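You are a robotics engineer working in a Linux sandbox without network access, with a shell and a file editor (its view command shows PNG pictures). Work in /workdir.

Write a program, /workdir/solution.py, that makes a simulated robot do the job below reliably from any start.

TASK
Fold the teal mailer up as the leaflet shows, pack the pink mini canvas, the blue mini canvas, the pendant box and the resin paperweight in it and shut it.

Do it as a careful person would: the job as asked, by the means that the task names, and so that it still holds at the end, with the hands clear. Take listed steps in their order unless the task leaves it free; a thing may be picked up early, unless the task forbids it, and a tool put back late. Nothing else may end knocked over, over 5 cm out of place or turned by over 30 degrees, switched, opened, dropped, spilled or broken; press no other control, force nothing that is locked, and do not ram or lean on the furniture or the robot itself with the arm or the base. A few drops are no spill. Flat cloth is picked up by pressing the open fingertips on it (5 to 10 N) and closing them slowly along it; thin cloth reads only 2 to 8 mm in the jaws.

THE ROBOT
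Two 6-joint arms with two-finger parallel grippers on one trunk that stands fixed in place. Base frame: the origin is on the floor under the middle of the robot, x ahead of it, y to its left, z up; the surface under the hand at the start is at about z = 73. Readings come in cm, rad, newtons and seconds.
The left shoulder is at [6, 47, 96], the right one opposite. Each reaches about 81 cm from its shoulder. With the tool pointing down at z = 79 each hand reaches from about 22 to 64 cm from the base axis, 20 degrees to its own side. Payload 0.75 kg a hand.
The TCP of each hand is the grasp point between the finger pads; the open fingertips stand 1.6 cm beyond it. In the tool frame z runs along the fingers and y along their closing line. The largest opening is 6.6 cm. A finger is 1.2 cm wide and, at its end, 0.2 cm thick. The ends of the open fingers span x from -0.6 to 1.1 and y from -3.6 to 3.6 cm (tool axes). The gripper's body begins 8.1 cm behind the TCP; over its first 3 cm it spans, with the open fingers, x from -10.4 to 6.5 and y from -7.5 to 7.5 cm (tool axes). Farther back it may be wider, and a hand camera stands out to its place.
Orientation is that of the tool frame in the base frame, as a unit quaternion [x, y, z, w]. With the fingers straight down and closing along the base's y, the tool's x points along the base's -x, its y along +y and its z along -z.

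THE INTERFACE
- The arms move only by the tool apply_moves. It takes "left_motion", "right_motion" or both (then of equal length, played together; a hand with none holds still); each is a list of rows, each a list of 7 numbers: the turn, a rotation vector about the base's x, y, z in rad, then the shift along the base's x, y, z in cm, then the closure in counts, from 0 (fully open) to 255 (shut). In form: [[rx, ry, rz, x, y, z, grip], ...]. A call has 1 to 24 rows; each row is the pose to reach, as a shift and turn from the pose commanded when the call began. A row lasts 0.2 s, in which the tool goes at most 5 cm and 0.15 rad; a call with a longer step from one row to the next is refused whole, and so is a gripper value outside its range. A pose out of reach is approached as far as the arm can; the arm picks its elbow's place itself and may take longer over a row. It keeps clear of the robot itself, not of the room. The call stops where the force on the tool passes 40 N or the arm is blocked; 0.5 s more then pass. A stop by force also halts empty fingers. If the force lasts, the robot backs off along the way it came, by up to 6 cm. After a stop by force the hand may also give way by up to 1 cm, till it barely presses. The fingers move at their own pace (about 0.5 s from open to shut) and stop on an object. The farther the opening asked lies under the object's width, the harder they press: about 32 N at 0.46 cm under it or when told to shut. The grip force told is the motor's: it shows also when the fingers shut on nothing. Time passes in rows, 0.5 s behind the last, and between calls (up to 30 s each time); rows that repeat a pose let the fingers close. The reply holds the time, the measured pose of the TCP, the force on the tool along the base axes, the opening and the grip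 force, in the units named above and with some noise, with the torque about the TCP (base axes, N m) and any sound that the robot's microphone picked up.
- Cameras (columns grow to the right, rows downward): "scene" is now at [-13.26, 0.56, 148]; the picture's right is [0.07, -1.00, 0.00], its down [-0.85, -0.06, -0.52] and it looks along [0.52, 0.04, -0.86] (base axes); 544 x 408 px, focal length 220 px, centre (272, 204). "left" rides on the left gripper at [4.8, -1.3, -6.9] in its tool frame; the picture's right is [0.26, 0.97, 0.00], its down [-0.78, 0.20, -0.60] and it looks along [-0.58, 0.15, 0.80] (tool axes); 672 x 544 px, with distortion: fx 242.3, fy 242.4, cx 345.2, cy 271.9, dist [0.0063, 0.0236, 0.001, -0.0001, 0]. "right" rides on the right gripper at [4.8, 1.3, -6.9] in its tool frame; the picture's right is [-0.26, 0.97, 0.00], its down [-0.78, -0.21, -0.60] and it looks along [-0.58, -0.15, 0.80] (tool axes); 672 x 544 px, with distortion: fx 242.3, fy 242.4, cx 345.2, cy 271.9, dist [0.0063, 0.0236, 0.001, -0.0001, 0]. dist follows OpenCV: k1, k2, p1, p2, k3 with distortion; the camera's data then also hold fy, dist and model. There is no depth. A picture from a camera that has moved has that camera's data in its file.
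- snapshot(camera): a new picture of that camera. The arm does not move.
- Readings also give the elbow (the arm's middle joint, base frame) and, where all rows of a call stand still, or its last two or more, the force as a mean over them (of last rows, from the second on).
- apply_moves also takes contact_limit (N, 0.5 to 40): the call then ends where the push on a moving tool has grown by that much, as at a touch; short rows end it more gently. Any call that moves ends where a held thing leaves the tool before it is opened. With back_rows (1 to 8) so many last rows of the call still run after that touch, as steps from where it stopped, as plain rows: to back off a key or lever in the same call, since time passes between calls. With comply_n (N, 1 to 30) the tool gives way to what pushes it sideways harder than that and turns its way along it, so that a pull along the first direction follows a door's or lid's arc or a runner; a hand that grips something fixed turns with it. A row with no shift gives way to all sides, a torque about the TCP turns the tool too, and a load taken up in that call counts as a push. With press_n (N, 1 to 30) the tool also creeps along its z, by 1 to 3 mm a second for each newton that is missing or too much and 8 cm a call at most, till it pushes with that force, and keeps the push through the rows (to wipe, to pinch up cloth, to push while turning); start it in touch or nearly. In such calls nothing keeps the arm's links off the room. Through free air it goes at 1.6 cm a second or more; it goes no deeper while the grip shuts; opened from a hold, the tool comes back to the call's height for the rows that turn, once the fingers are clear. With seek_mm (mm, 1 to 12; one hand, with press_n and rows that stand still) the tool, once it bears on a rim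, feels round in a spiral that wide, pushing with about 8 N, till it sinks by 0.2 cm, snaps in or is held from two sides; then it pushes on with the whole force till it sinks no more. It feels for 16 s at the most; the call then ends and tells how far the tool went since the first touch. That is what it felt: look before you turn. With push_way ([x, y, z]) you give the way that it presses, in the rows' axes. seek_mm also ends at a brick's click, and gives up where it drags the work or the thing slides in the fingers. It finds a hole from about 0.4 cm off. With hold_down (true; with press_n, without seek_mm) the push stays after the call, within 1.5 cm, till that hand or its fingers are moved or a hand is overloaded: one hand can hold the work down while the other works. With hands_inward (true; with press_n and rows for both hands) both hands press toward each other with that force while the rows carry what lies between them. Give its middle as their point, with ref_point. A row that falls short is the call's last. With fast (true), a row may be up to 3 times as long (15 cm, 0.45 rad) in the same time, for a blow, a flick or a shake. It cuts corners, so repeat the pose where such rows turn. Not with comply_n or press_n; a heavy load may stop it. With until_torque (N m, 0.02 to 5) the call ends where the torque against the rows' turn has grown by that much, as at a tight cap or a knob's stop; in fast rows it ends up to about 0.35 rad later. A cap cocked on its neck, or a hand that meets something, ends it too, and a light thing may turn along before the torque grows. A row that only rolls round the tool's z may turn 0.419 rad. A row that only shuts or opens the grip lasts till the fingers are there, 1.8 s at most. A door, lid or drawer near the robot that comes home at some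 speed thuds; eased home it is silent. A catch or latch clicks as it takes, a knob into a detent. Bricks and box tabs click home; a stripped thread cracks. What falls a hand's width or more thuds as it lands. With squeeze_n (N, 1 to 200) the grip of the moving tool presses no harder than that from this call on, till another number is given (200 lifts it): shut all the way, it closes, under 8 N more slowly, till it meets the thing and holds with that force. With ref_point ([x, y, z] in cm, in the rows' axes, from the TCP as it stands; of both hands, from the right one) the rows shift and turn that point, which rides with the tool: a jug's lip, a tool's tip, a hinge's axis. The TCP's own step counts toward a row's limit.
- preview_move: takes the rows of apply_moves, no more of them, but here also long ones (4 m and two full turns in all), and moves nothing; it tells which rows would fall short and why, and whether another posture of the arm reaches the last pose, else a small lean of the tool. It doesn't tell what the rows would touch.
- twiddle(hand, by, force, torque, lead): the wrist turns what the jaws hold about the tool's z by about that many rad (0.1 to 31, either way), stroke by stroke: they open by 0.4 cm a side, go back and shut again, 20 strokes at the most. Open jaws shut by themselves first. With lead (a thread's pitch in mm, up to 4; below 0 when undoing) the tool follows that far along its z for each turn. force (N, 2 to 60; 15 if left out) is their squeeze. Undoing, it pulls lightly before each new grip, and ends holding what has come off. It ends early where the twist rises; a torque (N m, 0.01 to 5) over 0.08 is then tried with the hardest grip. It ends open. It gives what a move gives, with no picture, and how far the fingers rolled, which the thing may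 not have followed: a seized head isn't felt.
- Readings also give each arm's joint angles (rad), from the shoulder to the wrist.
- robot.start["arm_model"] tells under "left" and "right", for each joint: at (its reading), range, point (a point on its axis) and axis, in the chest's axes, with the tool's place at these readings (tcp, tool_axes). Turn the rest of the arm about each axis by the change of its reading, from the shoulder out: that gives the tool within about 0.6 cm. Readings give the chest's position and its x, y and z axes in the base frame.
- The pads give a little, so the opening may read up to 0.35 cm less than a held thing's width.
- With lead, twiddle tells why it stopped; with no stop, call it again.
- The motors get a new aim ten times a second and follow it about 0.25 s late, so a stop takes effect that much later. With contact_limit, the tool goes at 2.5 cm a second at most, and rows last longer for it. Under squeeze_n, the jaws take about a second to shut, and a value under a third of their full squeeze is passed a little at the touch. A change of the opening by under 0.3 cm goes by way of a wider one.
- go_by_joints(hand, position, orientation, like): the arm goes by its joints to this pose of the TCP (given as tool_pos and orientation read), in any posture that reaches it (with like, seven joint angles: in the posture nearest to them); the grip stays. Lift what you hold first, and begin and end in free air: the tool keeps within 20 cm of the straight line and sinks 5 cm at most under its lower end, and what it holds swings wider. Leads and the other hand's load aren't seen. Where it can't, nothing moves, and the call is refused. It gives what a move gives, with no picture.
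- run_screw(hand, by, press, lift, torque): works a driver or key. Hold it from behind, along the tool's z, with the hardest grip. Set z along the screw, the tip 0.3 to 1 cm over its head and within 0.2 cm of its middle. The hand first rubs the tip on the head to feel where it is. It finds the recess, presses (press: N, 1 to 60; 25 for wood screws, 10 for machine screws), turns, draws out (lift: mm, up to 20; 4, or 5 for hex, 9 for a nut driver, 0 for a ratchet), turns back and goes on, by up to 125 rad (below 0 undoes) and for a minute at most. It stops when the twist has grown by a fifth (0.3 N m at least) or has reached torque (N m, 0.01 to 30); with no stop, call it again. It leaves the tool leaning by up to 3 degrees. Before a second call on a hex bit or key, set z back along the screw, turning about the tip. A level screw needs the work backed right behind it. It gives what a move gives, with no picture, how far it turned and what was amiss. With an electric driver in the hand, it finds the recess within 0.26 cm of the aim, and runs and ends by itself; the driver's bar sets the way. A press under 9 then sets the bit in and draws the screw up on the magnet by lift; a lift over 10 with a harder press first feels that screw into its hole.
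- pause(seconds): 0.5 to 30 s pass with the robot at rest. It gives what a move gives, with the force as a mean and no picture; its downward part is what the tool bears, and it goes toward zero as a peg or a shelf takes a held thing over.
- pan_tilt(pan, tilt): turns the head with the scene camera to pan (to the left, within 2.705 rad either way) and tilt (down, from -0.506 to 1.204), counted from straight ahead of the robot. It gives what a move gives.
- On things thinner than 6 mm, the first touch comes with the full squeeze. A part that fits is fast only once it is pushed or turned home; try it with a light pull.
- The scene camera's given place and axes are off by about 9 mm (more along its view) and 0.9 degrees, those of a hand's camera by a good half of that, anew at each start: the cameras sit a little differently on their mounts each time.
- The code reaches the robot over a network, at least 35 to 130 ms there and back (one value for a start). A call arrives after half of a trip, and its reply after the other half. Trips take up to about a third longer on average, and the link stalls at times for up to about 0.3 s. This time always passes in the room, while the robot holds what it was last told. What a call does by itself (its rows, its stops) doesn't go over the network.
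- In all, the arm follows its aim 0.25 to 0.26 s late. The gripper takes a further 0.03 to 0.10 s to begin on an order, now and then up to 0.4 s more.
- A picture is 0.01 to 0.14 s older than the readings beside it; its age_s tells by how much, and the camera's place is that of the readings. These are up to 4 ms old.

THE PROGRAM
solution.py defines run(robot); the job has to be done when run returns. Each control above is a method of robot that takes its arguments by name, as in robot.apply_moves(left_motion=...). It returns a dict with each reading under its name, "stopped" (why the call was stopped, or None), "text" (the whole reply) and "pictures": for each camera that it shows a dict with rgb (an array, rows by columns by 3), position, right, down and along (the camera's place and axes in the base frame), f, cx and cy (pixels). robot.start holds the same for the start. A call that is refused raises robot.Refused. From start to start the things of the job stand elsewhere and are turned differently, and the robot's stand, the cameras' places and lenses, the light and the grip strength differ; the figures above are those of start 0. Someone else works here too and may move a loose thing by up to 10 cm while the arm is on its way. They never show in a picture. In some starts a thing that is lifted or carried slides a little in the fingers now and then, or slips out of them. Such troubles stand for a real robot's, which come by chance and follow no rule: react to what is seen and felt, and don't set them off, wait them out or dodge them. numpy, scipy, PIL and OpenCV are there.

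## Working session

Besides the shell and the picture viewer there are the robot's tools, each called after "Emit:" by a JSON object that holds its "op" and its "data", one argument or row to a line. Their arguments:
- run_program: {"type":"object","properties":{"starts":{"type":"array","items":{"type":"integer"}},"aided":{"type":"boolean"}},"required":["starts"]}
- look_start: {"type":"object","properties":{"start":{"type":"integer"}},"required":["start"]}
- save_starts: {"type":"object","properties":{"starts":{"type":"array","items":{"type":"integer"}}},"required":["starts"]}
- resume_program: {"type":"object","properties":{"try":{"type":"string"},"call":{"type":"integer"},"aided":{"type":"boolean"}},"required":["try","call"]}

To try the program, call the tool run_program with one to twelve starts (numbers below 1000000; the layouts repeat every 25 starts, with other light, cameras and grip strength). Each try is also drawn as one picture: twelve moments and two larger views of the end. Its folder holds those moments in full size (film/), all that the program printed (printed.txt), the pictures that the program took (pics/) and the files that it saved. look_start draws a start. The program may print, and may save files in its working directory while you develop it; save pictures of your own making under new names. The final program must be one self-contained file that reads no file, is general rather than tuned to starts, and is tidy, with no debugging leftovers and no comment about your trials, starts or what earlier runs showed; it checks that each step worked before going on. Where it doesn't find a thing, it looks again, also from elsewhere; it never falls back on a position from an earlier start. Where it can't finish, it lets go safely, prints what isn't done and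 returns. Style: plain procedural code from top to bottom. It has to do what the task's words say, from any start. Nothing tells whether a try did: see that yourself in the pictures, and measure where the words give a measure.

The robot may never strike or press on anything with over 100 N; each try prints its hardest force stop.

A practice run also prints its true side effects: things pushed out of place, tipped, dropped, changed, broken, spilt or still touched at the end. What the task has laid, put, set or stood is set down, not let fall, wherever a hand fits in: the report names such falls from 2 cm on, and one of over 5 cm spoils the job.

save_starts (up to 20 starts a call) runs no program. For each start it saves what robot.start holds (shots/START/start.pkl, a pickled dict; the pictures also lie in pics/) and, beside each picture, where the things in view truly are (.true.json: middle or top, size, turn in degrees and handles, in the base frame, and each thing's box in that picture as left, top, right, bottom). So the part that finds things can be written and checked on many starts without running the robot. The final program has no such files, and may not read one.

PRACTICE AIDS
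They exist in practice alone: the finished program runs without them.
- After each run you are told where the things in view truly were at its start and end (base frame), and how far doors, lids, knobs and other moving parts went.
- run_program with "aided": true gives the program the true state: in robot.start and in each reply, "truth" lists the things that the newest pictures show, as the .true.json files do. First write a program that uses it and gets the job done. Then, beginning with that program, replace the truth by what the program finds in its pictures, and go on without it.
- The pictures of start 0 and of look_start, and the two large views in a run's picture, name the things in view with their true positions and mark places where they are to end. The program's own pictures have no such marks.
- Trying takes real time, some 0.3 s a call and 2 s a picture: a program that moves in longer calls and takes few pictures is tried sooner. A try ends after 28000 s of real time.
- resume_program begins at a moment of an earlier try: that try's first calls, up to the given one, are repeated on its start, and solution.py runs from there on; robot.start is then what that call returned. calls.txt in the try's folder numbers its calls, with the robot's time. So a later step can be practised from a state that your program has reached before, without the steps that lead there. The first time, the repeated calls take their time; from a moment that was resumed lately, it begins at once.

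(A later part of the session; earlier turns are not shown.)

```bash
cd /workdir; ls; ls dev; ls runs/060*; ls runs/060*/pics runs/060*/film
```

```text
__pycache__
dev
pics
runs
shots
solution.py
start0
all.png
dbg.py
e1.py
e10.py
e11.py
e2.py
e3.py
e4.py
e5.py
e6.py
e7.py
e8.py
e9.py
f1.py
f2.py
f3.py
f4.py
f5.py
f6.py
f7.py
f8.py
f9.py
g1.py
g2.py
h1.py
hs.py
i1.py
i2.py
i3.py
j1.py
j10.py
j11.py
j2.py
j3.py
j4.py
j5.py
j6.py
j7.py
j8.py
j9.py
k1.py
last.sh
lk.py
m.png
m0.png
mk.sh
mont.py
off.py
old_ops1.py
p_arm.py
p_finger.py
p_head.py
p_look.py
p_model.py
p_move.py
p_ops.py
p_see.py
parts.py
post.pkl
r1.py
r2.py
summ.py
t1.py
t10.py
t11.py
t12.py
t13.py
t14.py
t15.py
t16.py
t2.py
t3.py
t4.py
t5.py
t6.py
t7.py
t8.py
t9.py
top.py
u.py
v.py
x0.py
calls.txt
cp_both.pkl
film
film.png
log.txt
pics
printed.txt
solution.py
runs/060_start14/film:
00_592s.png
01_592s.png
02_603s.png
03_603s.png
04_603s.png
05_603s.png
06_614s.png
07_614s.png
08_614s.png
09_614s.png
10_618s.png
11_618s.png

runs/060_start14/pics:
356_scene.json
356_scene.png
361_right.json
361_right.png
363_left.json
363_left.png
365_left.json
365_left.png
367_left.json
367_left.png
368_right.json
368_right.png
369_scene.json
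369_scene.png
371_left.json
371_left.png
374_left.json
374_left.png
```

```bash
cd /workdir/dev; cat mk.sh; cat last.sh; wc -l p_*.py dbg.py j*.py; cat p_head.py p_model.py
```

```text
#!/bin/bash
cd /workdir/dev; cat p_head.py p_model.py p_see.py p_finger.py p_arm.py p_move.py p_look.py p_ops.py dbg.py "$@" > ../solution.py; python3 -m py_compile ../solution.py; date
#!/bin/bash
# last.sh [grep -v pattern] : logs of the newest run
cd /workdir; date; n=$(ls -d runs/* | tail -1 | sed 's/_.*//'); for d in ${n}_*; do echo "== $d"; grep -v -E "${1:-^$}" $d/log.txt | cut -c1-${2:-230}; done
   44 p_arm.py
   63 p_finger.py
   32 p_head.py
  104 p_look.py
  232 p_model.py
  131 p_move.py
  404 p_ops.py
   65 p_see.py
   51 dbg.py
   30 j1.py
   39 j10.py
   25 j11.py
   44 j2.py
   46 j3.py
  114 j4.py
   34 j5.py
   31 j6.py
   52 j7.py
   38 j8.py
   18 j9.py
 1597 total
import cv2
import numpy as np
from scipy.spatial.transform import Rotation as Rot

HANDS = ('left', 'right')
UP = np.array([0.0, 0.0, 1.0])
S = {}


def unit(v):
    return np.array(v, float) / np.linalg.norm(v)


def turn_about(axis, degrees):
    return cv2.Rodrigues(unit(axis) * np.radians(degrees))[0]


def frame(along, closing):
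    """A tool orientation with the fingers along one direction, closing as nearly as can be along another."""
    z = unit(along)
    y = unit(closing - z * (np.array(closing) @ z))
    return np.c_[np.cross(y, z), y, z]


def flat_pose(x, y, yaw):
    return pose(turn_about(UP, yaw), [x, y, TABLE])


def yaw_of(T):
    return np.degrees(np.arctan2(T[1, 0], T[0, 0]))


# ---------------------------------------------------------------- the mailer's shape
# Mailer frame: origin under the middle of the floor panel, x along the long side, y toward the lid.
CARD = 0.28
TABLE = 73.0


def mirrored(half):
    return half + [(-x, y) for x, y in reversed(half)]


def make_panels():
    """name -> (parent, point on the crease, axis of the fold, outline in the flat blank)"""
    panels = {
        'floor': (None, None, None, mirrored([(9.82, -5.9), (9.82, 5.9)])),
        'front': ('floor', (0, -5.9), (-1, 0), mirrored([(0.4, -10.62), (0.9, -11.05), (1.08, -11.62), (9.5, -11.62), (9.5, -5.9)])),
        'back': ('floor', (0, 5.9), (1, 0), mirrored([(9.5, 5.9), (9.5, 11.7)])),
        'lid': ('back', (0, 11.7), (1, 0), mirrored([(8.67, 11.7), (8.67, 23.15)])),
        'tuck': ('lid', (0, 23.15), (1, 0), mirrored([(8.2, 23.15), (8.2, 26.1), (7.95, 27.05), (7.25, 27.85), (6.1, 28.25)])),
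    }
    ear = [(9.5, 6.15), (14.5, 6.15), (14.88, 6.53), (14.88, 9.8), (12.45, 11.18), (9.5, 11.4)]
    for s, side in ((-1, 'L'), (1, 'R')):
        for name, parent, x0, outline in (
                ('fear', 'front', 9.5, [(x, -y) for x, y in ear]),
                ('bear', 'back', 9.5, ear),
                ('outer', 'floor', 9.82, [(9.82, -5.9), (15.64, -5.9), (15.64, 5.9), (9.82, 5.9)]),
                ('top', 'outer' + side, 15.64, [(15.64, -5.58), (16.32, -5.58), (16.32, 5.58), (15.64, 5.58)]),
                ('inner', 'top' + side, 16.32, [(16.32, -5.55), (21.75, -5.35), (21.75, 5.35), (16.32, 5.55)]),
                ('wing', 'lid', 8.67, [(8.67, 11.85), (9.8, 12.12), (11.0, 12.9), (12.2, 14.35), (13.55, 16.8), (13.55, 20.7), (8.67, 22.42)])):
            panels[name + side] = (parent, (s * x0, 0), (0, -s), [(s * x, y) for x, y in outline])
    return panels


PANELS = make_panels()
NAMES = list(PANELS)
SLOTS = [[(sx * x, sy * y) for x, y in ((8.89, 1.86), (9.35, 1.86), (9.35, 4.29), (8.89, 4.29))] for sx in (-1, 1) for sy in (-1, 1)]


def make_chart():
    """A raster of the flat blank (20 cells a cm) that holds each panel's number, and points along all panel edges."""
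    chart = np.full((900, 960), -1, np.int8)
    rim = []
    for k, name in enumerate(NAMES):
        for hole, outline in enumerate([PANELS[name][3]] + (SLOTS if name == 'floor' else [])):
            poly = np.array(outline, float)
            cv2.fillPoly(chart, [np.round((poly + (24, 14)) * 320).astype(np.int32)], -1 if hole else k, shift=4)
            ahead = np.roll(poly, -1, 0)
            turn = np.sign(np.sum(poly[:, 0] * ahead[:, 1] - poly[:, 1] * ahead[:, 0])) * (-1 if hole else 1)
            for a, b in zip(poly, ahead):
                length = np.linalg.norm(b - a)
                along = (b - a) / length
                count = int(length / 0.4)
                rim += [(k, *(a + (b - a) * (i + 0.5) / count), *along, turn) for i in range(count)]
    return chart, np.array(rim)


CHART, RIM = make_chart()


def fold(angles):
    """Each panel's turn and shift in the mailer frame, for crease angles in degrees."""
    turns, shifts = {'floor': np.eye(3)}, {'floor': np.array([0, 0, CARD / 2])}
    for name in NAMES[1:]:
        parent, point, axis, _ = PANELS[name]
        turn = cv2.Rodrigues(np.array([*axis, 0.0]) * np.radians(angles.get(name, 0.0)))[0]
        point = np.array([*point, 0.0])
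        turns[name] = turns[parent] @ turn
        shifts[name] = shifts[parent] + turns[parent] @ (point - turn @ point)
    return np.array([turns[n] for n in NAMES]), np.array([shifts[n] for n in NAMES])


def on_panel(angles, name, x, y, up=0.0):
    """Where the blank's point (x, y) lies in the mailer frame."""
    turns, shifts = fold(angles)
    k = NAMES.index(name)
    return turns[k] @ [x, y, up] + shifts[k]


def cast(shape, eye, rays):
    """The panel that each ray meets first (-1 for none)."""
    first, nearest = np.full(len(rays), -1), np.full(len(rays), np.inf)
    for k, (turn, shift) in enumerate(zip(*shape)):
        o, d = (eye - shift) @ turn, rays @ turn
        t = (np.sign(o[2]) * CARD / 2 - o[2]) / np.where(np.abs(d[:, 2]) < 1e-9, 1e-9, d[:, 2])
        col = np.clip((o[0] + t * d[:, 0] + 24) * 20 + 0.5, 0, 959).astype(int)
        row = np.clip((o[1] + t * d[:, 1] + 14) * 20 + 0.5, 0, 899).astype(int)
        hit = (CHART[row, col] == k) & (t > 0) & (t < nearest)
        first[hit], nearest[hit] = k, t[hit]
    return first


# ---------------------------------------------------------------- cameras
# A pose is a 4 x 4 matrix; a camera's columns are the picture's right, its down, its view and its place.
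def pose(turn, place):
    T = np.eye(4)
    T[:3, :3], T[:3, 3] = turn, place
    return T


def nudge(v):
    return pose(cv2.Rodrigues(np.array(v[:3], float))[0], v[3:6])


def camera_of(pic):
    u, _, vt = np.linalg.svd(np.array([pic['right'], pic['down'], pic['along']], float).T)
    return pose(u @ vt, pic['position'])


def distort(pic, x, y):
    k1, k2, p1, p2, k3 = pic.get('dist', (0, 0, 0, 0, 0))
    r = np.minimum(x * x + y * y, 6.0)
    g = 1 + r * (k1 + r * (k2 + r * k3))
    return x * g + 2 * p1 * x * y + p2 * (r + 2 * x * x), y * g + p1 * (r + 2 * y * y) + 2 * p2 * x * y


def project(pic, cam, points):
    c = (np.asarray(points, float) - cam[:3, 3]) @ cam[:3, :3]
    z = np.maximum(c[..., 2], 1e-2)
    x, y = distort(pic, c[..., 0] / z, c[..., 1] / z)
    return np.stack([pic['f'] * x + pic['cx'], pic.get('fy', pic['f']) * y + pic['cy']], -1)


def rays_of(pic, cam, pixels):
    x0, y0 = (pixels[:, 0] - pic['cx']) / pic['f'], (pixels[:, 1] - pic['cy']) / pic.get('fy', pic['f'])
    x0, y0 = np.clip(x0, -2.2, 2.2), np.clip(y0, -2.2, 2.2)
    x, y = x0, y0
    for _ in range(12):
        xd, yd = distort(pic, x, y)
        x, y = x + 0.55 * (x0 - xd), y + 0.55 * (y0 - yd)
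    return np.c_[x, y, np.ones_like(x)] @ cam[:3, :3].T


def sample(image, pixels):
    pixels = np.clip(pixels, -1e4, 1e4).astype(np.float32)
    return cv2.remap(image, pixels[..., 0], pixels[..., 1], cv2.INTER_LINEAR, borderMode=cv2.BORDER_REPLICATE)


def in_picture(pic, pixels, margin):
    h, w = pic['rgb'].shape[:2]
    return (pixels[..., 0] > margin) & (pixels[..., 0] < w - 1 - margin) & (pixels[..., 1] > margin) & (pixels[..., 1] < h - 1 - margin)


def channels(pic):
    """Adds to a picture how teal and how bright each pixel is, with the table's colour taken as white."""
    if 'teal' not in pic:
        rgb = cv2.GaussianBlur(pic['rgb'].astype(np.float32), (0, 0), 0.7)
        flat = rgb[::4, ::4].reshape(-1, 3)
        pale = flat[flat.min(1) > 0.6 * flat.max(1)]
        pale = pale[pale.sum(1) >= np.percentile(pale.sum(1), 75)] if len(pale) > 50 else flat
        pic['white'] = rgb / np.maximum(np.median(pale, 0), 60).astype(np.float32)
        pic['teal'] = (pic['white'][..., 1] + pic['white'][..., 2]) / 2 - pic['white'][..., 0]
        pic['light'] = pic['white'].mean(2)
        pic['is_teal'] = (pic['teal'] > 0.05) & (pic['teal'] > 0.35 * pic['light'])
    return pic


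# ---------------------------------------------------------------- fitting the mailer to a picture
def rim_points(shape, eye, rim):
    """Points on the panels' edges, on the face that the eye sees, and the edges' directions."""
    k = rim[:, 0].astype(int)
    turns, shifts = shape[0][k], shape[1][k]
    face = np.sign(np.einsum('ij,ij->i', eye - shifts, turns[:, :, 2]))
    points = np.einsum('ijk,ik->ij', turns, np.c_[rim[:, 1:3], face * CARD / 2]) + shifts
    return points, np.einsum('ijk,ik->ij', turns[:, :, :2], rim[:, 3:5]), face


def outline_in(pic, cam, angles):
    """The edge points that lie on the mailer's outline in this picture, with their pixels and outward normals."""
    shape = fold(angles)
    points, along, face = rim_points(shape, cam[:3, 3], RIM)
    uv = project(pic, cam, points)
    step = project(pic, cam, points + 0.05 * along) - uv
    scale = np.linalg.norm(step, axis=1) + 1e-9
    normal = np.c_[-step[:, 1], step[:, 0]] / scale[:, None] * (face * RIM[:, 5])[:, None]
    keep = in_picture(pic, uv, 6) & ((points - cam[:3, 3]) @ cam[:3, 2] > 1) & (scale > 0.03)
    for off, want in ((-1.5, RIM[:, 0]), (2.0, -1), (4.0, -1)):
        keep &= cast(shape, cam[:3, 3], rays_of(pic, cam, uv + off * normal)) == want
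    return RIM[keep], uv[keep], normal[keep]


def find_edges(pic, uv, normal, reach):
    """Along each normal, the nearest step from teal to something pale. Gives its offset and whether there is one."""
    offs = np.arange(-reach - 7, reach + 8.0)
    line = uv[:, None] + offs[None, :, None] * normal[:, None]
    teal, light = sample(pic['teal'], line), sample(pic['light'], line)
    inside = sample(pic['is_teal'].astype(np.float32), line) > 0.5
    drop = np.zeros_like(teal)
    drop[:, 1:-1] = teal[:, :-2] - teal[:, 2:]
    mid = np.arange(7, len(offs) - 7)
    pale = np.max([light[:, mid + i] - np.maximum(teal[:, mid + i], 0) for i in (2, 4, 7)], 0)
    good = ((drop[:, mid] >= drop[:, mid - 1]) & (drop[:, mid] > drop[:, mid + 1]) & (drop[:, mid] > 0.2 * teal[:, mid - 3])
            & inside[:, mid - 3] & (teal[:, mid + 3] < 0.45 * teal[:, mid - 3]) & (pale > 0.33) & in_picture(pic, line[:, mid], 3))
    best = mid[np.argmin(np.where(good, np.abs(offs[mid]), 1e3), 1)]
    rows = np.arange(len(uv))
    a, b, c = (drop[rows, best + i] for i in (-1, 0, 1))
    return offs[best] + np.clip(0.5 * (a - c) / np.minimum(a - 2 * b + c, -1e-6), -0.5, 0.5), good.any(1)


def fit_view(pic, cam, angles, loose, slack, reaches=(24, 14, 8, 5, 3, 3)):
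    """Moves the camera (given in the mailer frame) and the loose creases till the outline matches the picture.
    loose: crease -> doubt in degrees; slack: 6 doubts of the mailer's pose, in rad and cm.
    Gives the camera, the angles and how many outline points matched, of how many."""
    channels(pic)
    free = list(loose)
    doubt = np.r_[slack, [loose[n] for n in free]]

    def state(v):
        w = v * doubt
        return nudge(w) @ cam, {**angles, **{n: angles.get(n, 0.0) + d for n, d in zip(free, w[6:])}}

    v, matched, total = np.zeros(len(doubt)), 0, 0
    for reach in reaches:
        rim, uv, normal = outline_in(pic, *state(v))
        if len(rim) < 8:
            return cam, angles, 0, len(rim)
        off, found = find_edges(pic, uv, normal, reach)
        total = len(rim)
        rim, goal, normal = rim[found], (uv + off[:, None] * normal)[found], normal[found]
        if len(rim) < 8:
            return cam, angles, 0, total

        def miss(u):
            c, a = state(u)
            return np.sum((project(pic, c, rim_points(fold(a), c[:3, 3], rim)[0]) - goal) * normal, 1)

        for _ in range(3):
            e = miss(v)
            J = np.array([(miss(v + 1e-3 * d) - e) / 1e-3 for d in np.eye(len(v))]).T
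            width = max(0.7, reach / 4)
            w = 0.3 / width ** 2 / (1 + (e / width) ** 2)
            v = v - np.linalg.solve(J.T @ (J * w[:, None]) + np.eye(len(v)), J.T @ (w * e) + v)
        matched = int(np.sum(np.abs(miss(v)) < 1.3))
    return (*state(v), matched, total)
```

```bash
cd /workdir/dev; cat p_see.py p_finger.py p_arm.py p_move.py p_look.py
```

```text
# ---------------------------------------------------------------- finding the mailer
def silhouette_miss(pic, cam, angles):
    """How many of a grid of pixels gainsay this shape of the mailer."""
    if 'grid' not in channels(pic):
        h, w = pic['teal'].shape
        step = 2 if w < 600 else 6
        v, u = np.mgrid[2:h:step, 2:w:step].reshape(2, -1)
        pale = (pic['light'] > 0.4) & ~pic['is_teal']
        pic['grid'] = rays_of(pic, np.eye(4), np.c_[u, v].astype(float)), pic['is_teal'][v, u], pale[v, u]
    rays, teal, pale = pic['grid']
    hit = cast(fold(angles), cam[:3, 3], rays @ cam[:3, :3].T) >= 0
    return int(np.sum(hit & pale) + np.sum(~hit & teal))


def search_mailer(pic, angles, xs, ys, yaws):
    """The poses on a grid at which the mailer covers most teal in a picture of the scene camera, best first."""
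    cam, shape = camera_of(channels(pic)), fold(angles)
    score = cv2.GaussianBlur(pic['is_teal'] - 1.0 * ((pic['light'] > 0.4) & ~pic['is_teal']), (0, 0), 1.2).astype(np.float32)
    row, col = np.mgrid[8:900:32, 12:960:32].reshape(2, -1)
    k = CHART[row, col]
    flat = np.c_[col / 20 - 24, row / 20 - 14, 0 * row][k >= 0]
    points = np.einsum('ijk,ik->ij', shape[0][k[k >= 0]], flat) + shape[1][k[k >= 0]]
    places = np.array([(x, y, TABLE) for x in xs for y in ys])
    found = []
    for yaw in yaws:
        total = sample(score, project(pic, cam, places[:, None] + points @ turn_about(UP, yaw).T)).mean(1)
        found.append((total.max(), flat_pose(*places[total.argmax(), :2], yaw)))
    return [T for _, T in sorted(found, key=lambda f: -f[0])]


def level(T):
    return flat_pose(T[0, 3], T[1, 3], yaw_of(T))


def mailer_in_scene(pic, angles, near=None):
    """The mailer's pose in a picture of the scene camera, or None."""
    if near is None:
        grid = np.arange(20, 64, 1.5), np.arange(-14, 60, 1.5), np.arange(-180, 180, 6)
    else:
        span = np.arange(-15, 15.1, 1.25)
        grid = near[0, 3] + span, near[1, 3] + span, yaw_of(near) + np.arange(-60, 61, 6)
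    fits = []
    for T in search_mailer(pic, angles, *grid)[:4]:
        cam, _, matched, total = fit_view(pic, np.linalg.inv(T) @ camera_of(pic), angles, {}, [0.004, 0.004, 0.1, 2, 2, 0.6], (6, 4, 3, 3))
        fits.append((matched, total, level(camera_of(pic) @ np.linalg.inv(cam))))
    matched, total, T = max(fits, key=lambda f: f[0])
    return T if matched > 0.3 * total and matched > 40 else None


def fit_hand_view(pic, cam, angles, loose, wide):
    """Fits the mailer to a hand camera's picture, and tries other angles for the loose creases."""
    slack = [0.02 * wide, 0.02 * wide, 0.05 * wide, 1.2 * wide, 1.2 * wide, 0.5 * wide]
    reaches = (40, 28, 18, 12, 8, 5, 3, 3) if wide > 1 else (20, 12, 8, 5, 3, 3)
    best = fit_view(pic, cam, angles, {n: min(d, 8) for n, d in loose.items()}, slack, reaches)
    tried = {**dict.fromkeys(loose, 0.0), **best[1]}
    for name, doubt in loose.items():
        if doubt > 8:
            options = [a for a in angles.get(name, 0.0) + np.arange(-doubt, doubt + 1, 6.0) if a > -6] + [tried[name]]
            tried[name] = min(options, key=lambda a: silhouette_miss(pic, best[0], {**tried, name: a}))
    if any(tried[name] != best[1].get(name) for name in loose):
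        other = fit_view(pic, best[0], tried, {n: min(d, 8) for n, d in loose.items()}, slack, reaches[-5:])
        best = min(best, other, key=lambda f: silhouette_miss(pic, f[0], f[1]))
    return best
# ---------------------------------------------------------------- where the hand camera sits on the hand
# Two straight edges of a shut finger in the tool frame (a point at the tip, and the slopes dx/dz and dy/dz) and the tip's own edge.
FINGER = [0.844, 0.195, 1.64, -0.208, -0.416, -0.127, -0.007, 0.35, -0.095]


def finger_edges(opening, shape=FINGER):
    """Short pieces (start, end) along the fingers' outlines, each with a point inside the finger."""
    x1, y1, z1, dx1, dy1, x0, y0, dx0, dy0 = shape
    pieces = []
    for s in (-1, 1):
        def at(x, y, z):
            return [x, s * (opening / 2 + y), z]
        for d in np.linspace(0.35, 4.0, 16):
            inside = at(0.25, 0.1 * d, z1 - d)
            pieces.append([at(x1 - dx1 * e, y1 - dy1 * e, z1 - e) for e in (d, d + 0.1)] + [inside])
            pieces.append([at(x0 - dx0 * e, y0 - dy0 * e, z1 - e) for e in (d, d + 0.1)] + [inside])
        for f in np.linspace(0.25, 0.7, 8):
            pieces.append([at(x0 + (x1 - x0) * e, 0.0, z1) for e in (f, f + 0.05)] + [at(0.25, 0.2, z1 - 1)])
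    return np.array(pieces)


def finger_steps(pic, mount, pieces, reach):
    """Where the dark fingers end along the normals of the pieces: pixels, normals, and whether it is clear there."""
    a, b, inside = project(pic, mount, pieces).transpose(1, 0, 2)
    normal = (b - a)[:, ::-1] * (1, -1) / np.linalg.norm(b - a, axis=1)[:, None]
    normal *= np.sign(np.sum(normal * (a - inside), 1))[:, None]
    offs = np.arange(-reach - 3, reach + 4.0)
    top = sample(channels(pic)['white'].max(2), a[:, None] + offs[None, :, None] * normal[:, None])
    mid = np.arange(3, len(offs) - 3)
    rise = np.zeros_like(top)
    rise[:, 1:-1] = top[:, 2:] - top[:, :-2]
    good = ((rise[:, mid] >= rise[:, mid - 1]) & (rise[:, mid] > rise[:, mid + 1]) & (top[:, mid - 3] < 0.33)
            & (top[:, mid + 3] > 1.7 * top[:, mid - 3]) & (top[:, mid + 3] > 0.33) & (rise[:, mid] > 0.06))
    best = mid[np.argmin(np.where(good, np.abs(offs[mid]), 1e3), 1)]
    p, q, r = (rise[np.arange(len(a)), best + i] for i in (-1, 0, 1))
    off = offs[best] + np.clip(0.5 * (p - r) / np.minimum(p - 2 * q + r, -1e-6), -0.5, 0.5)
    return a + off[:, None] * normal, normal, good.any(1)


def fit_mount(pic, mount, opening):
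    """The camera's true pose in the tool frame, from the open fingers' outlines; and the share of them that matched."""
    pieces = finger_edges(opening)
    doubt = np.array([0.01, 0.01, 0.01, 0.4, 0.4, 0.4])
    v = np.zeros(6)
    for reach in (45, 30, 20, 12, 6, 4, 3):
        goal, normal, found = finger_steps(pic, mount @ nudge(v * doubt), pieces, reach)

        def miss(u):
            return np.sum((project(pic, mount @ nudge(u * doubt), pieces[:, 0]) - goal) * normal, 1)[found]

        for _ in range(4):
            e = miss(v)
            J = np.array([(miss(v + 1e-3 * d) - e) / 1e-3 for d in np.eye(6)]).T
            width = max(0.6, reach / 4)
            w = 0.5 / width ** 2 / (1 + (e / width) ** 2)
            v = v - np.linalg.solve(J.T @ (J * w[:, None]) + np.eye(6), J.T @ (w * e) + v)
    return mount @ nudge(v * doubt), np.sum(np.abs(miss(v)) < 1.2) / len(pieces)


def nominal_mount(hand):
    s = 1 if hand == 'left' else -1
    along, right = np.array([-0.577, 0.153 * s, 0.802]), np.array([0.256 * s, 0.967, 0.0])
    return camera_of({'right': right, 'down': np.cross(along, right), 'along': along, 'position': [4.8, -1.28 * s, -6.93]})
# ---------------------------------------------------------------- the arm's geometry
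JOINTS = [0, 1, 3, 4, 5, 6]


def arm_chain(model, chest):
    """Joint readings, points, axes and limits, and the tool's pose at these readings, in the base frame."""
    u, _, vt = np.linalg.svd(np.array(model['tool_axes'], float).T)
    axes = np.array(model['axis'], float)[JOINTS]
    return {'at': np.array(model['at'])[JOINTS], 'points': np.array(model['point'])[JOINTS] + chest,
            'axes': axes / np.linalg.norm(axes, axis=1)[:, None], 'range': np.array(model['range'])[JOINTS],
            'tool': pose(u @ vt, np.array(model['tcp']) + chest)}


def forward(chain, q):
    """The tool's pose at the joint angles q, and the joints' axes and points."""
    T, axes, points = np.eye(4), [], []
    for axis, point, angle in zip(chain['axes'], chain['points'], q - chain['at']):
        axes.append(T[:3, :3] @ axis)
        points.append(T[:3, :3] @ point + T[:3, 3])
        turn = cv2.Rodrigues(axis * angle)[0]
        T = T @ pose(turn, point - turn @ point)
    return T @ chain['tool'], np.array(axes), np.array(points)


def jacobian(T, axes, points):
    return np.r_[axes.T, np.cross(axes, T[:3, 3] - points).T]


def gap(goal, T):
    """The turn and the shift that take T to the goal."""
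    return np.r_[Rot.from_matrix(goal[:3, :3] @ T[:3, :3].T).as_rotvec(), goal[:3, 3] - T[:3, 3]]


def inverse(chain, goal, q):
    """Joint angles near q for a pose, and by how many cm they miss it."""
    weight = np.array([20, 20, 20, 1, 1, 1.0])
    for _ in range(40):
        T, axes, points = forward(chain, q)
        e, J = gap(goal, T) * weight, jacobian(T, axes, points) * weight[:, None]
        if np.linalg.norm(e) < 2e-3:
            break
        dq = np.linalg.solve(J.T @ J + 0.3 * np.eye(6), J.T @ e)
        q = np.clip(q + dq / max(1, np.abs(dq).max() / 0.3), chain['range'][:, 0], chain['range'][:, 1])
    return q, np.linalg.norm(e)
# ---------------------------------------------------------------- moving the hands
def counts(opening):
    return int(np.clip(round(255 * (1 - opening / 6.6)), 0, 255))


def note(reply):
    if 'left_tool_pos' in reply:
        S['now'] = reply
    return reply


def read_pose(hand):
    return pose(Rot.from_quat(S['now'][hand + '_orientation']).as_matrix(), S['now'][hand + '_tool_pos'])


def true_pose(hand):
    """The reading, corrected by what the hand's camera has shown."""
    T = read_pose(hand)
    return pose(T[:3, :3] @ S['twist'][hand], T[:3, 3] + S['shift'][hand])


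def joints(hand):
    return np.array(S['now'][hand + '_joint angles'])[JOINTS]


def as_read(hand, T):
    """What the readings say when the tool truly is at T."""
    return pose(T[:3, :3] @ S['twist'][hand].T, T[:3, 3] - S['shift'][hand])


def between(T, goal, step, turn):
    g = gap(goal, T)
    n = int(max(np.linalg.norm(g[3:]) / step, np.linalg.norm(g[:3]) / turn)) + 1
    return [pose(cv2.Rodrigues(g[:3] * i / n)[0] @ T[:3, :3], T[:3, 3] + g[3:] * i / n) for i in range(1, n + 1)]


def rebase(hand):
    """Takes the hand's present miss as an error to be made up, not as a load."""
    S['aim'][hand] = inverse(S['chain'][hand], read_pose(hand), joints(hand))[0]


def commands_through(hand, way, step, turn, led):
    """The poses to command, a row apart, for a way of (pose, grip) points. Each joint may be led by its dead band."""
    chain, q, lead, band = S['chain'][hand], S['aim'][hand], S['lead'][hand], S['band'][hand]
    T = forward(chain, q)[0]
    last = forward(chain, q + lead)[0]
    out = [(last, S['grip'][hand])]
    for goal, grip in way:
        S['grip'][hand] = S['grip'][hand] if grip is None else grip
        for T in between(T, as_read(hand, goal), step, turn):
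            ahead = inverse(chain, T, q)[0]
            q, lead = ahead, np.clip(lead + 12 * led * (ahead - q), -band, band)
            out += [(C, S['grip'][hand]) for C in between(out[-1][0], forward(chain, q + lead)[0], 4.8, 0.145)]
    S['aim'][hand], S['lead'][hand] = q, lead
    return out


def play(ways, step=3.5, turn=0.125, touching=False, led=True, **options):
    """Takes one or both hands through their ways. A hand that is touching keeps its aim, so it presses but does not wind up."""
    plans = {hand: commands_through(hand, way, step, turn, led) for hand, way in ways.items()}
    count = max(len(plan) for plan in plans.values())
    plans = {hand: plan + plan[-1:] * (count - len(plan)) for hand, plan in plans.items()}
    for i in range(0, count - 1, 24):
        motions = {hand + '_motion': [[*map(float, gap(C, plan[i][0])), grip] for C, grip in plan[i + 1:i + 25]] for hand, plan in plans.items()}
        reply = note(S['robot'].apply_moves(**motions, **options))
        if reply['stopped']:
            break
    for hand in HANDS:
        if reply['stopped']:
            S['lead'][hand] = np.zeros(6)
        if reply['stopped'] or (hand in plans and not touching):
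            rebase(hand)
    return not reply['stopped']


def move(hand, *goals, grip=None, **options):
    return play({hand: [(goal, grip) for goal in goals]}, **options)


def aim_of(hand):
    T = forward(S['chain'][hand], S['aim'][hand])[0]
    return pose(T[:3, :3] @ S['twist'][hand], T[:3, 3] + S['shift'][hand])


def settle(hand, goal, near=0.2, tries=2):
    """Corrects the hand's pose in free air till it is near the goal."""
    for _ in range(tries):
        g = gap(goal, true_pose(hand))
        if np.linalg.norm(g[3:]) < near and np.linalg.norm(g[:3]) < 0.12 * near:
            break
        move(hand, goal)
    return np.linalg.norm(gap(goal, true_pose(hand))[3:])


def shifted(T, by):
    return pose(T[:3, :3], T[:3, 3] + by)


def tip_of(finger=0, opening=6.6):
    """A fingertip in the tool frame: finger is -1 or 1 for one of them, 0 for the middle between them."""
    return np.array([0.36, finger * opening / 2, 1.64])


def at(point, turn, tip):
    """The tool's pose that puts the tip at a point, both point and turn being given in the mailer frame."""
    return S['mailer'] @ pose(turn, np.array(point, float) - turn @ tip)


def where(hand, tip):
    """The tip's place in the mailer frame."""
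    return (np.linalg.inv(S['mailer']) @ true_pose(hand) @ [*tip, 1])[:3]


def wait(seconds):
    note(S['robot'].pause(seconds=seconds))


def snapshot(camera):
    return note(S['robot'].snapshot(camera=camera))['pictures'][camera]


def begin(robot):
    S.update(robot=robot, now=robot.start, grip={h: 0 for h in HANDS}, twist={h: np.eye(3) for h in HANDS},
             shift={h: np.zeros(3) for h in HANDS}, angles={}, mount={}, usual={h: np.eye(3) for h in HANDS})
    S['chain'] = {h: arm_chain(robot.start['arm_model'][h], np.array(robot.start['chest position'])) for h in HANDS}
    S.update(aim={}, lead={h: np.zeros(6) for h in HANDS}, band={h: np.radians([0.15, 1.15, 0.4, 0.2, 0.35, 0.15]) for h in HANDS})
    for hand in HANDS:
        rebase(hand)
        S['mount'][hand] = fit_mount(robot.start['pictures'][hand], nominal_mount(hand), robot.start[hand + '_grip_width'])[0]




# ---------------------------------------------------------------- getting about
PARK = {'left': pose(frame(-UP, [0, 1, 0]), [31, 62, 104]), 'right': pose(frame(-UP, [0, 1, 0]), [30, -45, 103])}


def sine(degrees):
    return np.sin(np.radians(degrees))


def cosine(degrees):
    return np.cos(np.radians(degrees))


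def wrap(degrees):
    return (degrees + 180) % 360 - 180


def posture(hand, T):
    """Joint angles for a pose, with the elbow up, and by how many cm they miss it."""
    chain, goal = S['chain'][hand], as_read(hand, T)
    wrist = goal[:3, 3] - 20 * goal[:3, 2] - chain['points'][0]
    seed = np.array([-np.arctan2(wrist[1], wrist[0]), 0.2, 1.5, 0, 1.4, 0])
    fits = [inverse(chain, goal, seed + [0, 0, 0, 0, 0, roll]) for roll in (0, -2, 2)]
    return min(fits, key=lambda f: f[1] + 0.05 * abs(f[0][3]))


def strain(hand, poses):
    """How badly the arm would miss a way through these poses; the wrist's roll counts a little."""
    q, worst = posture(hand, poses[0])
    T = as_read(hand, poses[0])
    for goal in poses:
        for T in between(T, as_read(hand, goal), 8, 0.3):
            q, miss = inverse(S['chain'][hand], T, q)
            worst = max(worst, miss + 0.03 * abs(q[5]) + 0.3 * max(0, abs(q[5]) - 2.85))
    return worst


def raised(T, height):
    return shifted(T, UP * max(0, height - T[2, 3]))


def travel(hand, goal, height, grip=None):
    """Goes up to a height, across by the joints, and down to the goal."""
    up, over = raised(aim_of(hand), height), raised(goal, height)
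    chain = S['chain'][hand]
    start, end = inverse(chain, as_read(hand, up), S['aim'][hand])[0], posture(hand, over)[0]
    count = int(np.abs(end - start).max() / 0.11) + 1
    way = [forward(chain, start + (end - start) * i / count)[0] for i in range(1, count + 1)]
    way = [raised(pose(T[:3, :3] @ S['twist'][hand], T[:3, 3] + S['shift'][hand]), height - 1) for T in way]
    return play({hand: [(up, None)] + [(T, grip) for T in way + [goal]]}, step=4.5, turn=0.14)


def park(hand):
    if np.linalg.norm(true_pose(hand)[:3, 3] - PARK[hand][:3, 3]) > 4:
        travel(hand, PARK[hand], 102)


# ---------------------------------------------------------------- keeping track of the mailer
def look(hand, loose=None, wide=1, mailer_moves=True):
    """Takes a picture with a hand's camera and corrects the creases, the hand's lean and height, and the mailer's pose
    (or, if that is known, all of the hand's pose). Tells whether the mailer was recognised."""
    pic = snapshot(hand)
    guess = np.linalg.inv(S['mailer']) @ true_pose(hand) @ S['mount'][hand]
    cam, angles, matched, total = fit_hand_view(pic, guess, S['angles'], loose or {}, wide)
    S['fit'] = pic, cam, angles, matched, total
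    if matched < max(25, 0.35 * total):
        return False
    S['angles'] = angles
    seen, read = cam @ np.linalg.inv(S['mount'][hand]), read_pose(hand)
    if mailer_moves:
        lean = np.cross(seen[2, :3], (read[:3, :3] @ S['usual'][hand])[2])
        S['twist'][hand] = S['usual'][hand] @ cv2.Rodrigues(lean)[0]
        S['shift'][hand] = UP * (TABLE + seen[2, 3] - read[2, 3])
        S['mailer'] = level(true_pose(hand) @ np.linalg.inv(seen))
    else:
        T = S['mailer'] @ seen
        S['twist'][hand], S['shift'][hand] = read[:3, :3].T @ T[:3, :3], T[:3, 3] - read[:3, 3]
    return True


def overview(height=17):
    """A pose from which the left hand's camera sees the mailer."""
    x, y = S['mailer'][:2, 3]
    return pose(frame(-UP, [0, 1, 0]), [np.clip(x - 5, 30, 48), max(y, 5), TABLE + height])


def find_mailer(loose=None):
    """Finds the mailer afresh: roughly with the head's camera, then with the left hand's."""
    for pan, tilt in ((0.45, 0.95), (0.1, 1.0), (0.75, 0.9)):
        park('left')
        note(S['robot'].pan_tilt(pan=pan, tilt=tilt))
        T = mailer_in_scene(snapshot('scene'), S['angles'])
        if T is None:
            continue
        S['mailer'] = T
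        travel('left', overview(27 if S['angles'].get('back', 0) > 20 else 17), 100, grip=0)
        if look('left', loose, 3):
            error = wrap(yaw_of(T) - yaw_of(S['mailer']))
            if abs(error) < 8:
                turn = true_pose('left')[:3, :3]
                S['twist']['left'] = S['usual']['left'] = S['twist']['left'] @ turn.T @ turn_about(UP, error) @ turn
                return look('left', loose)
    return False
```

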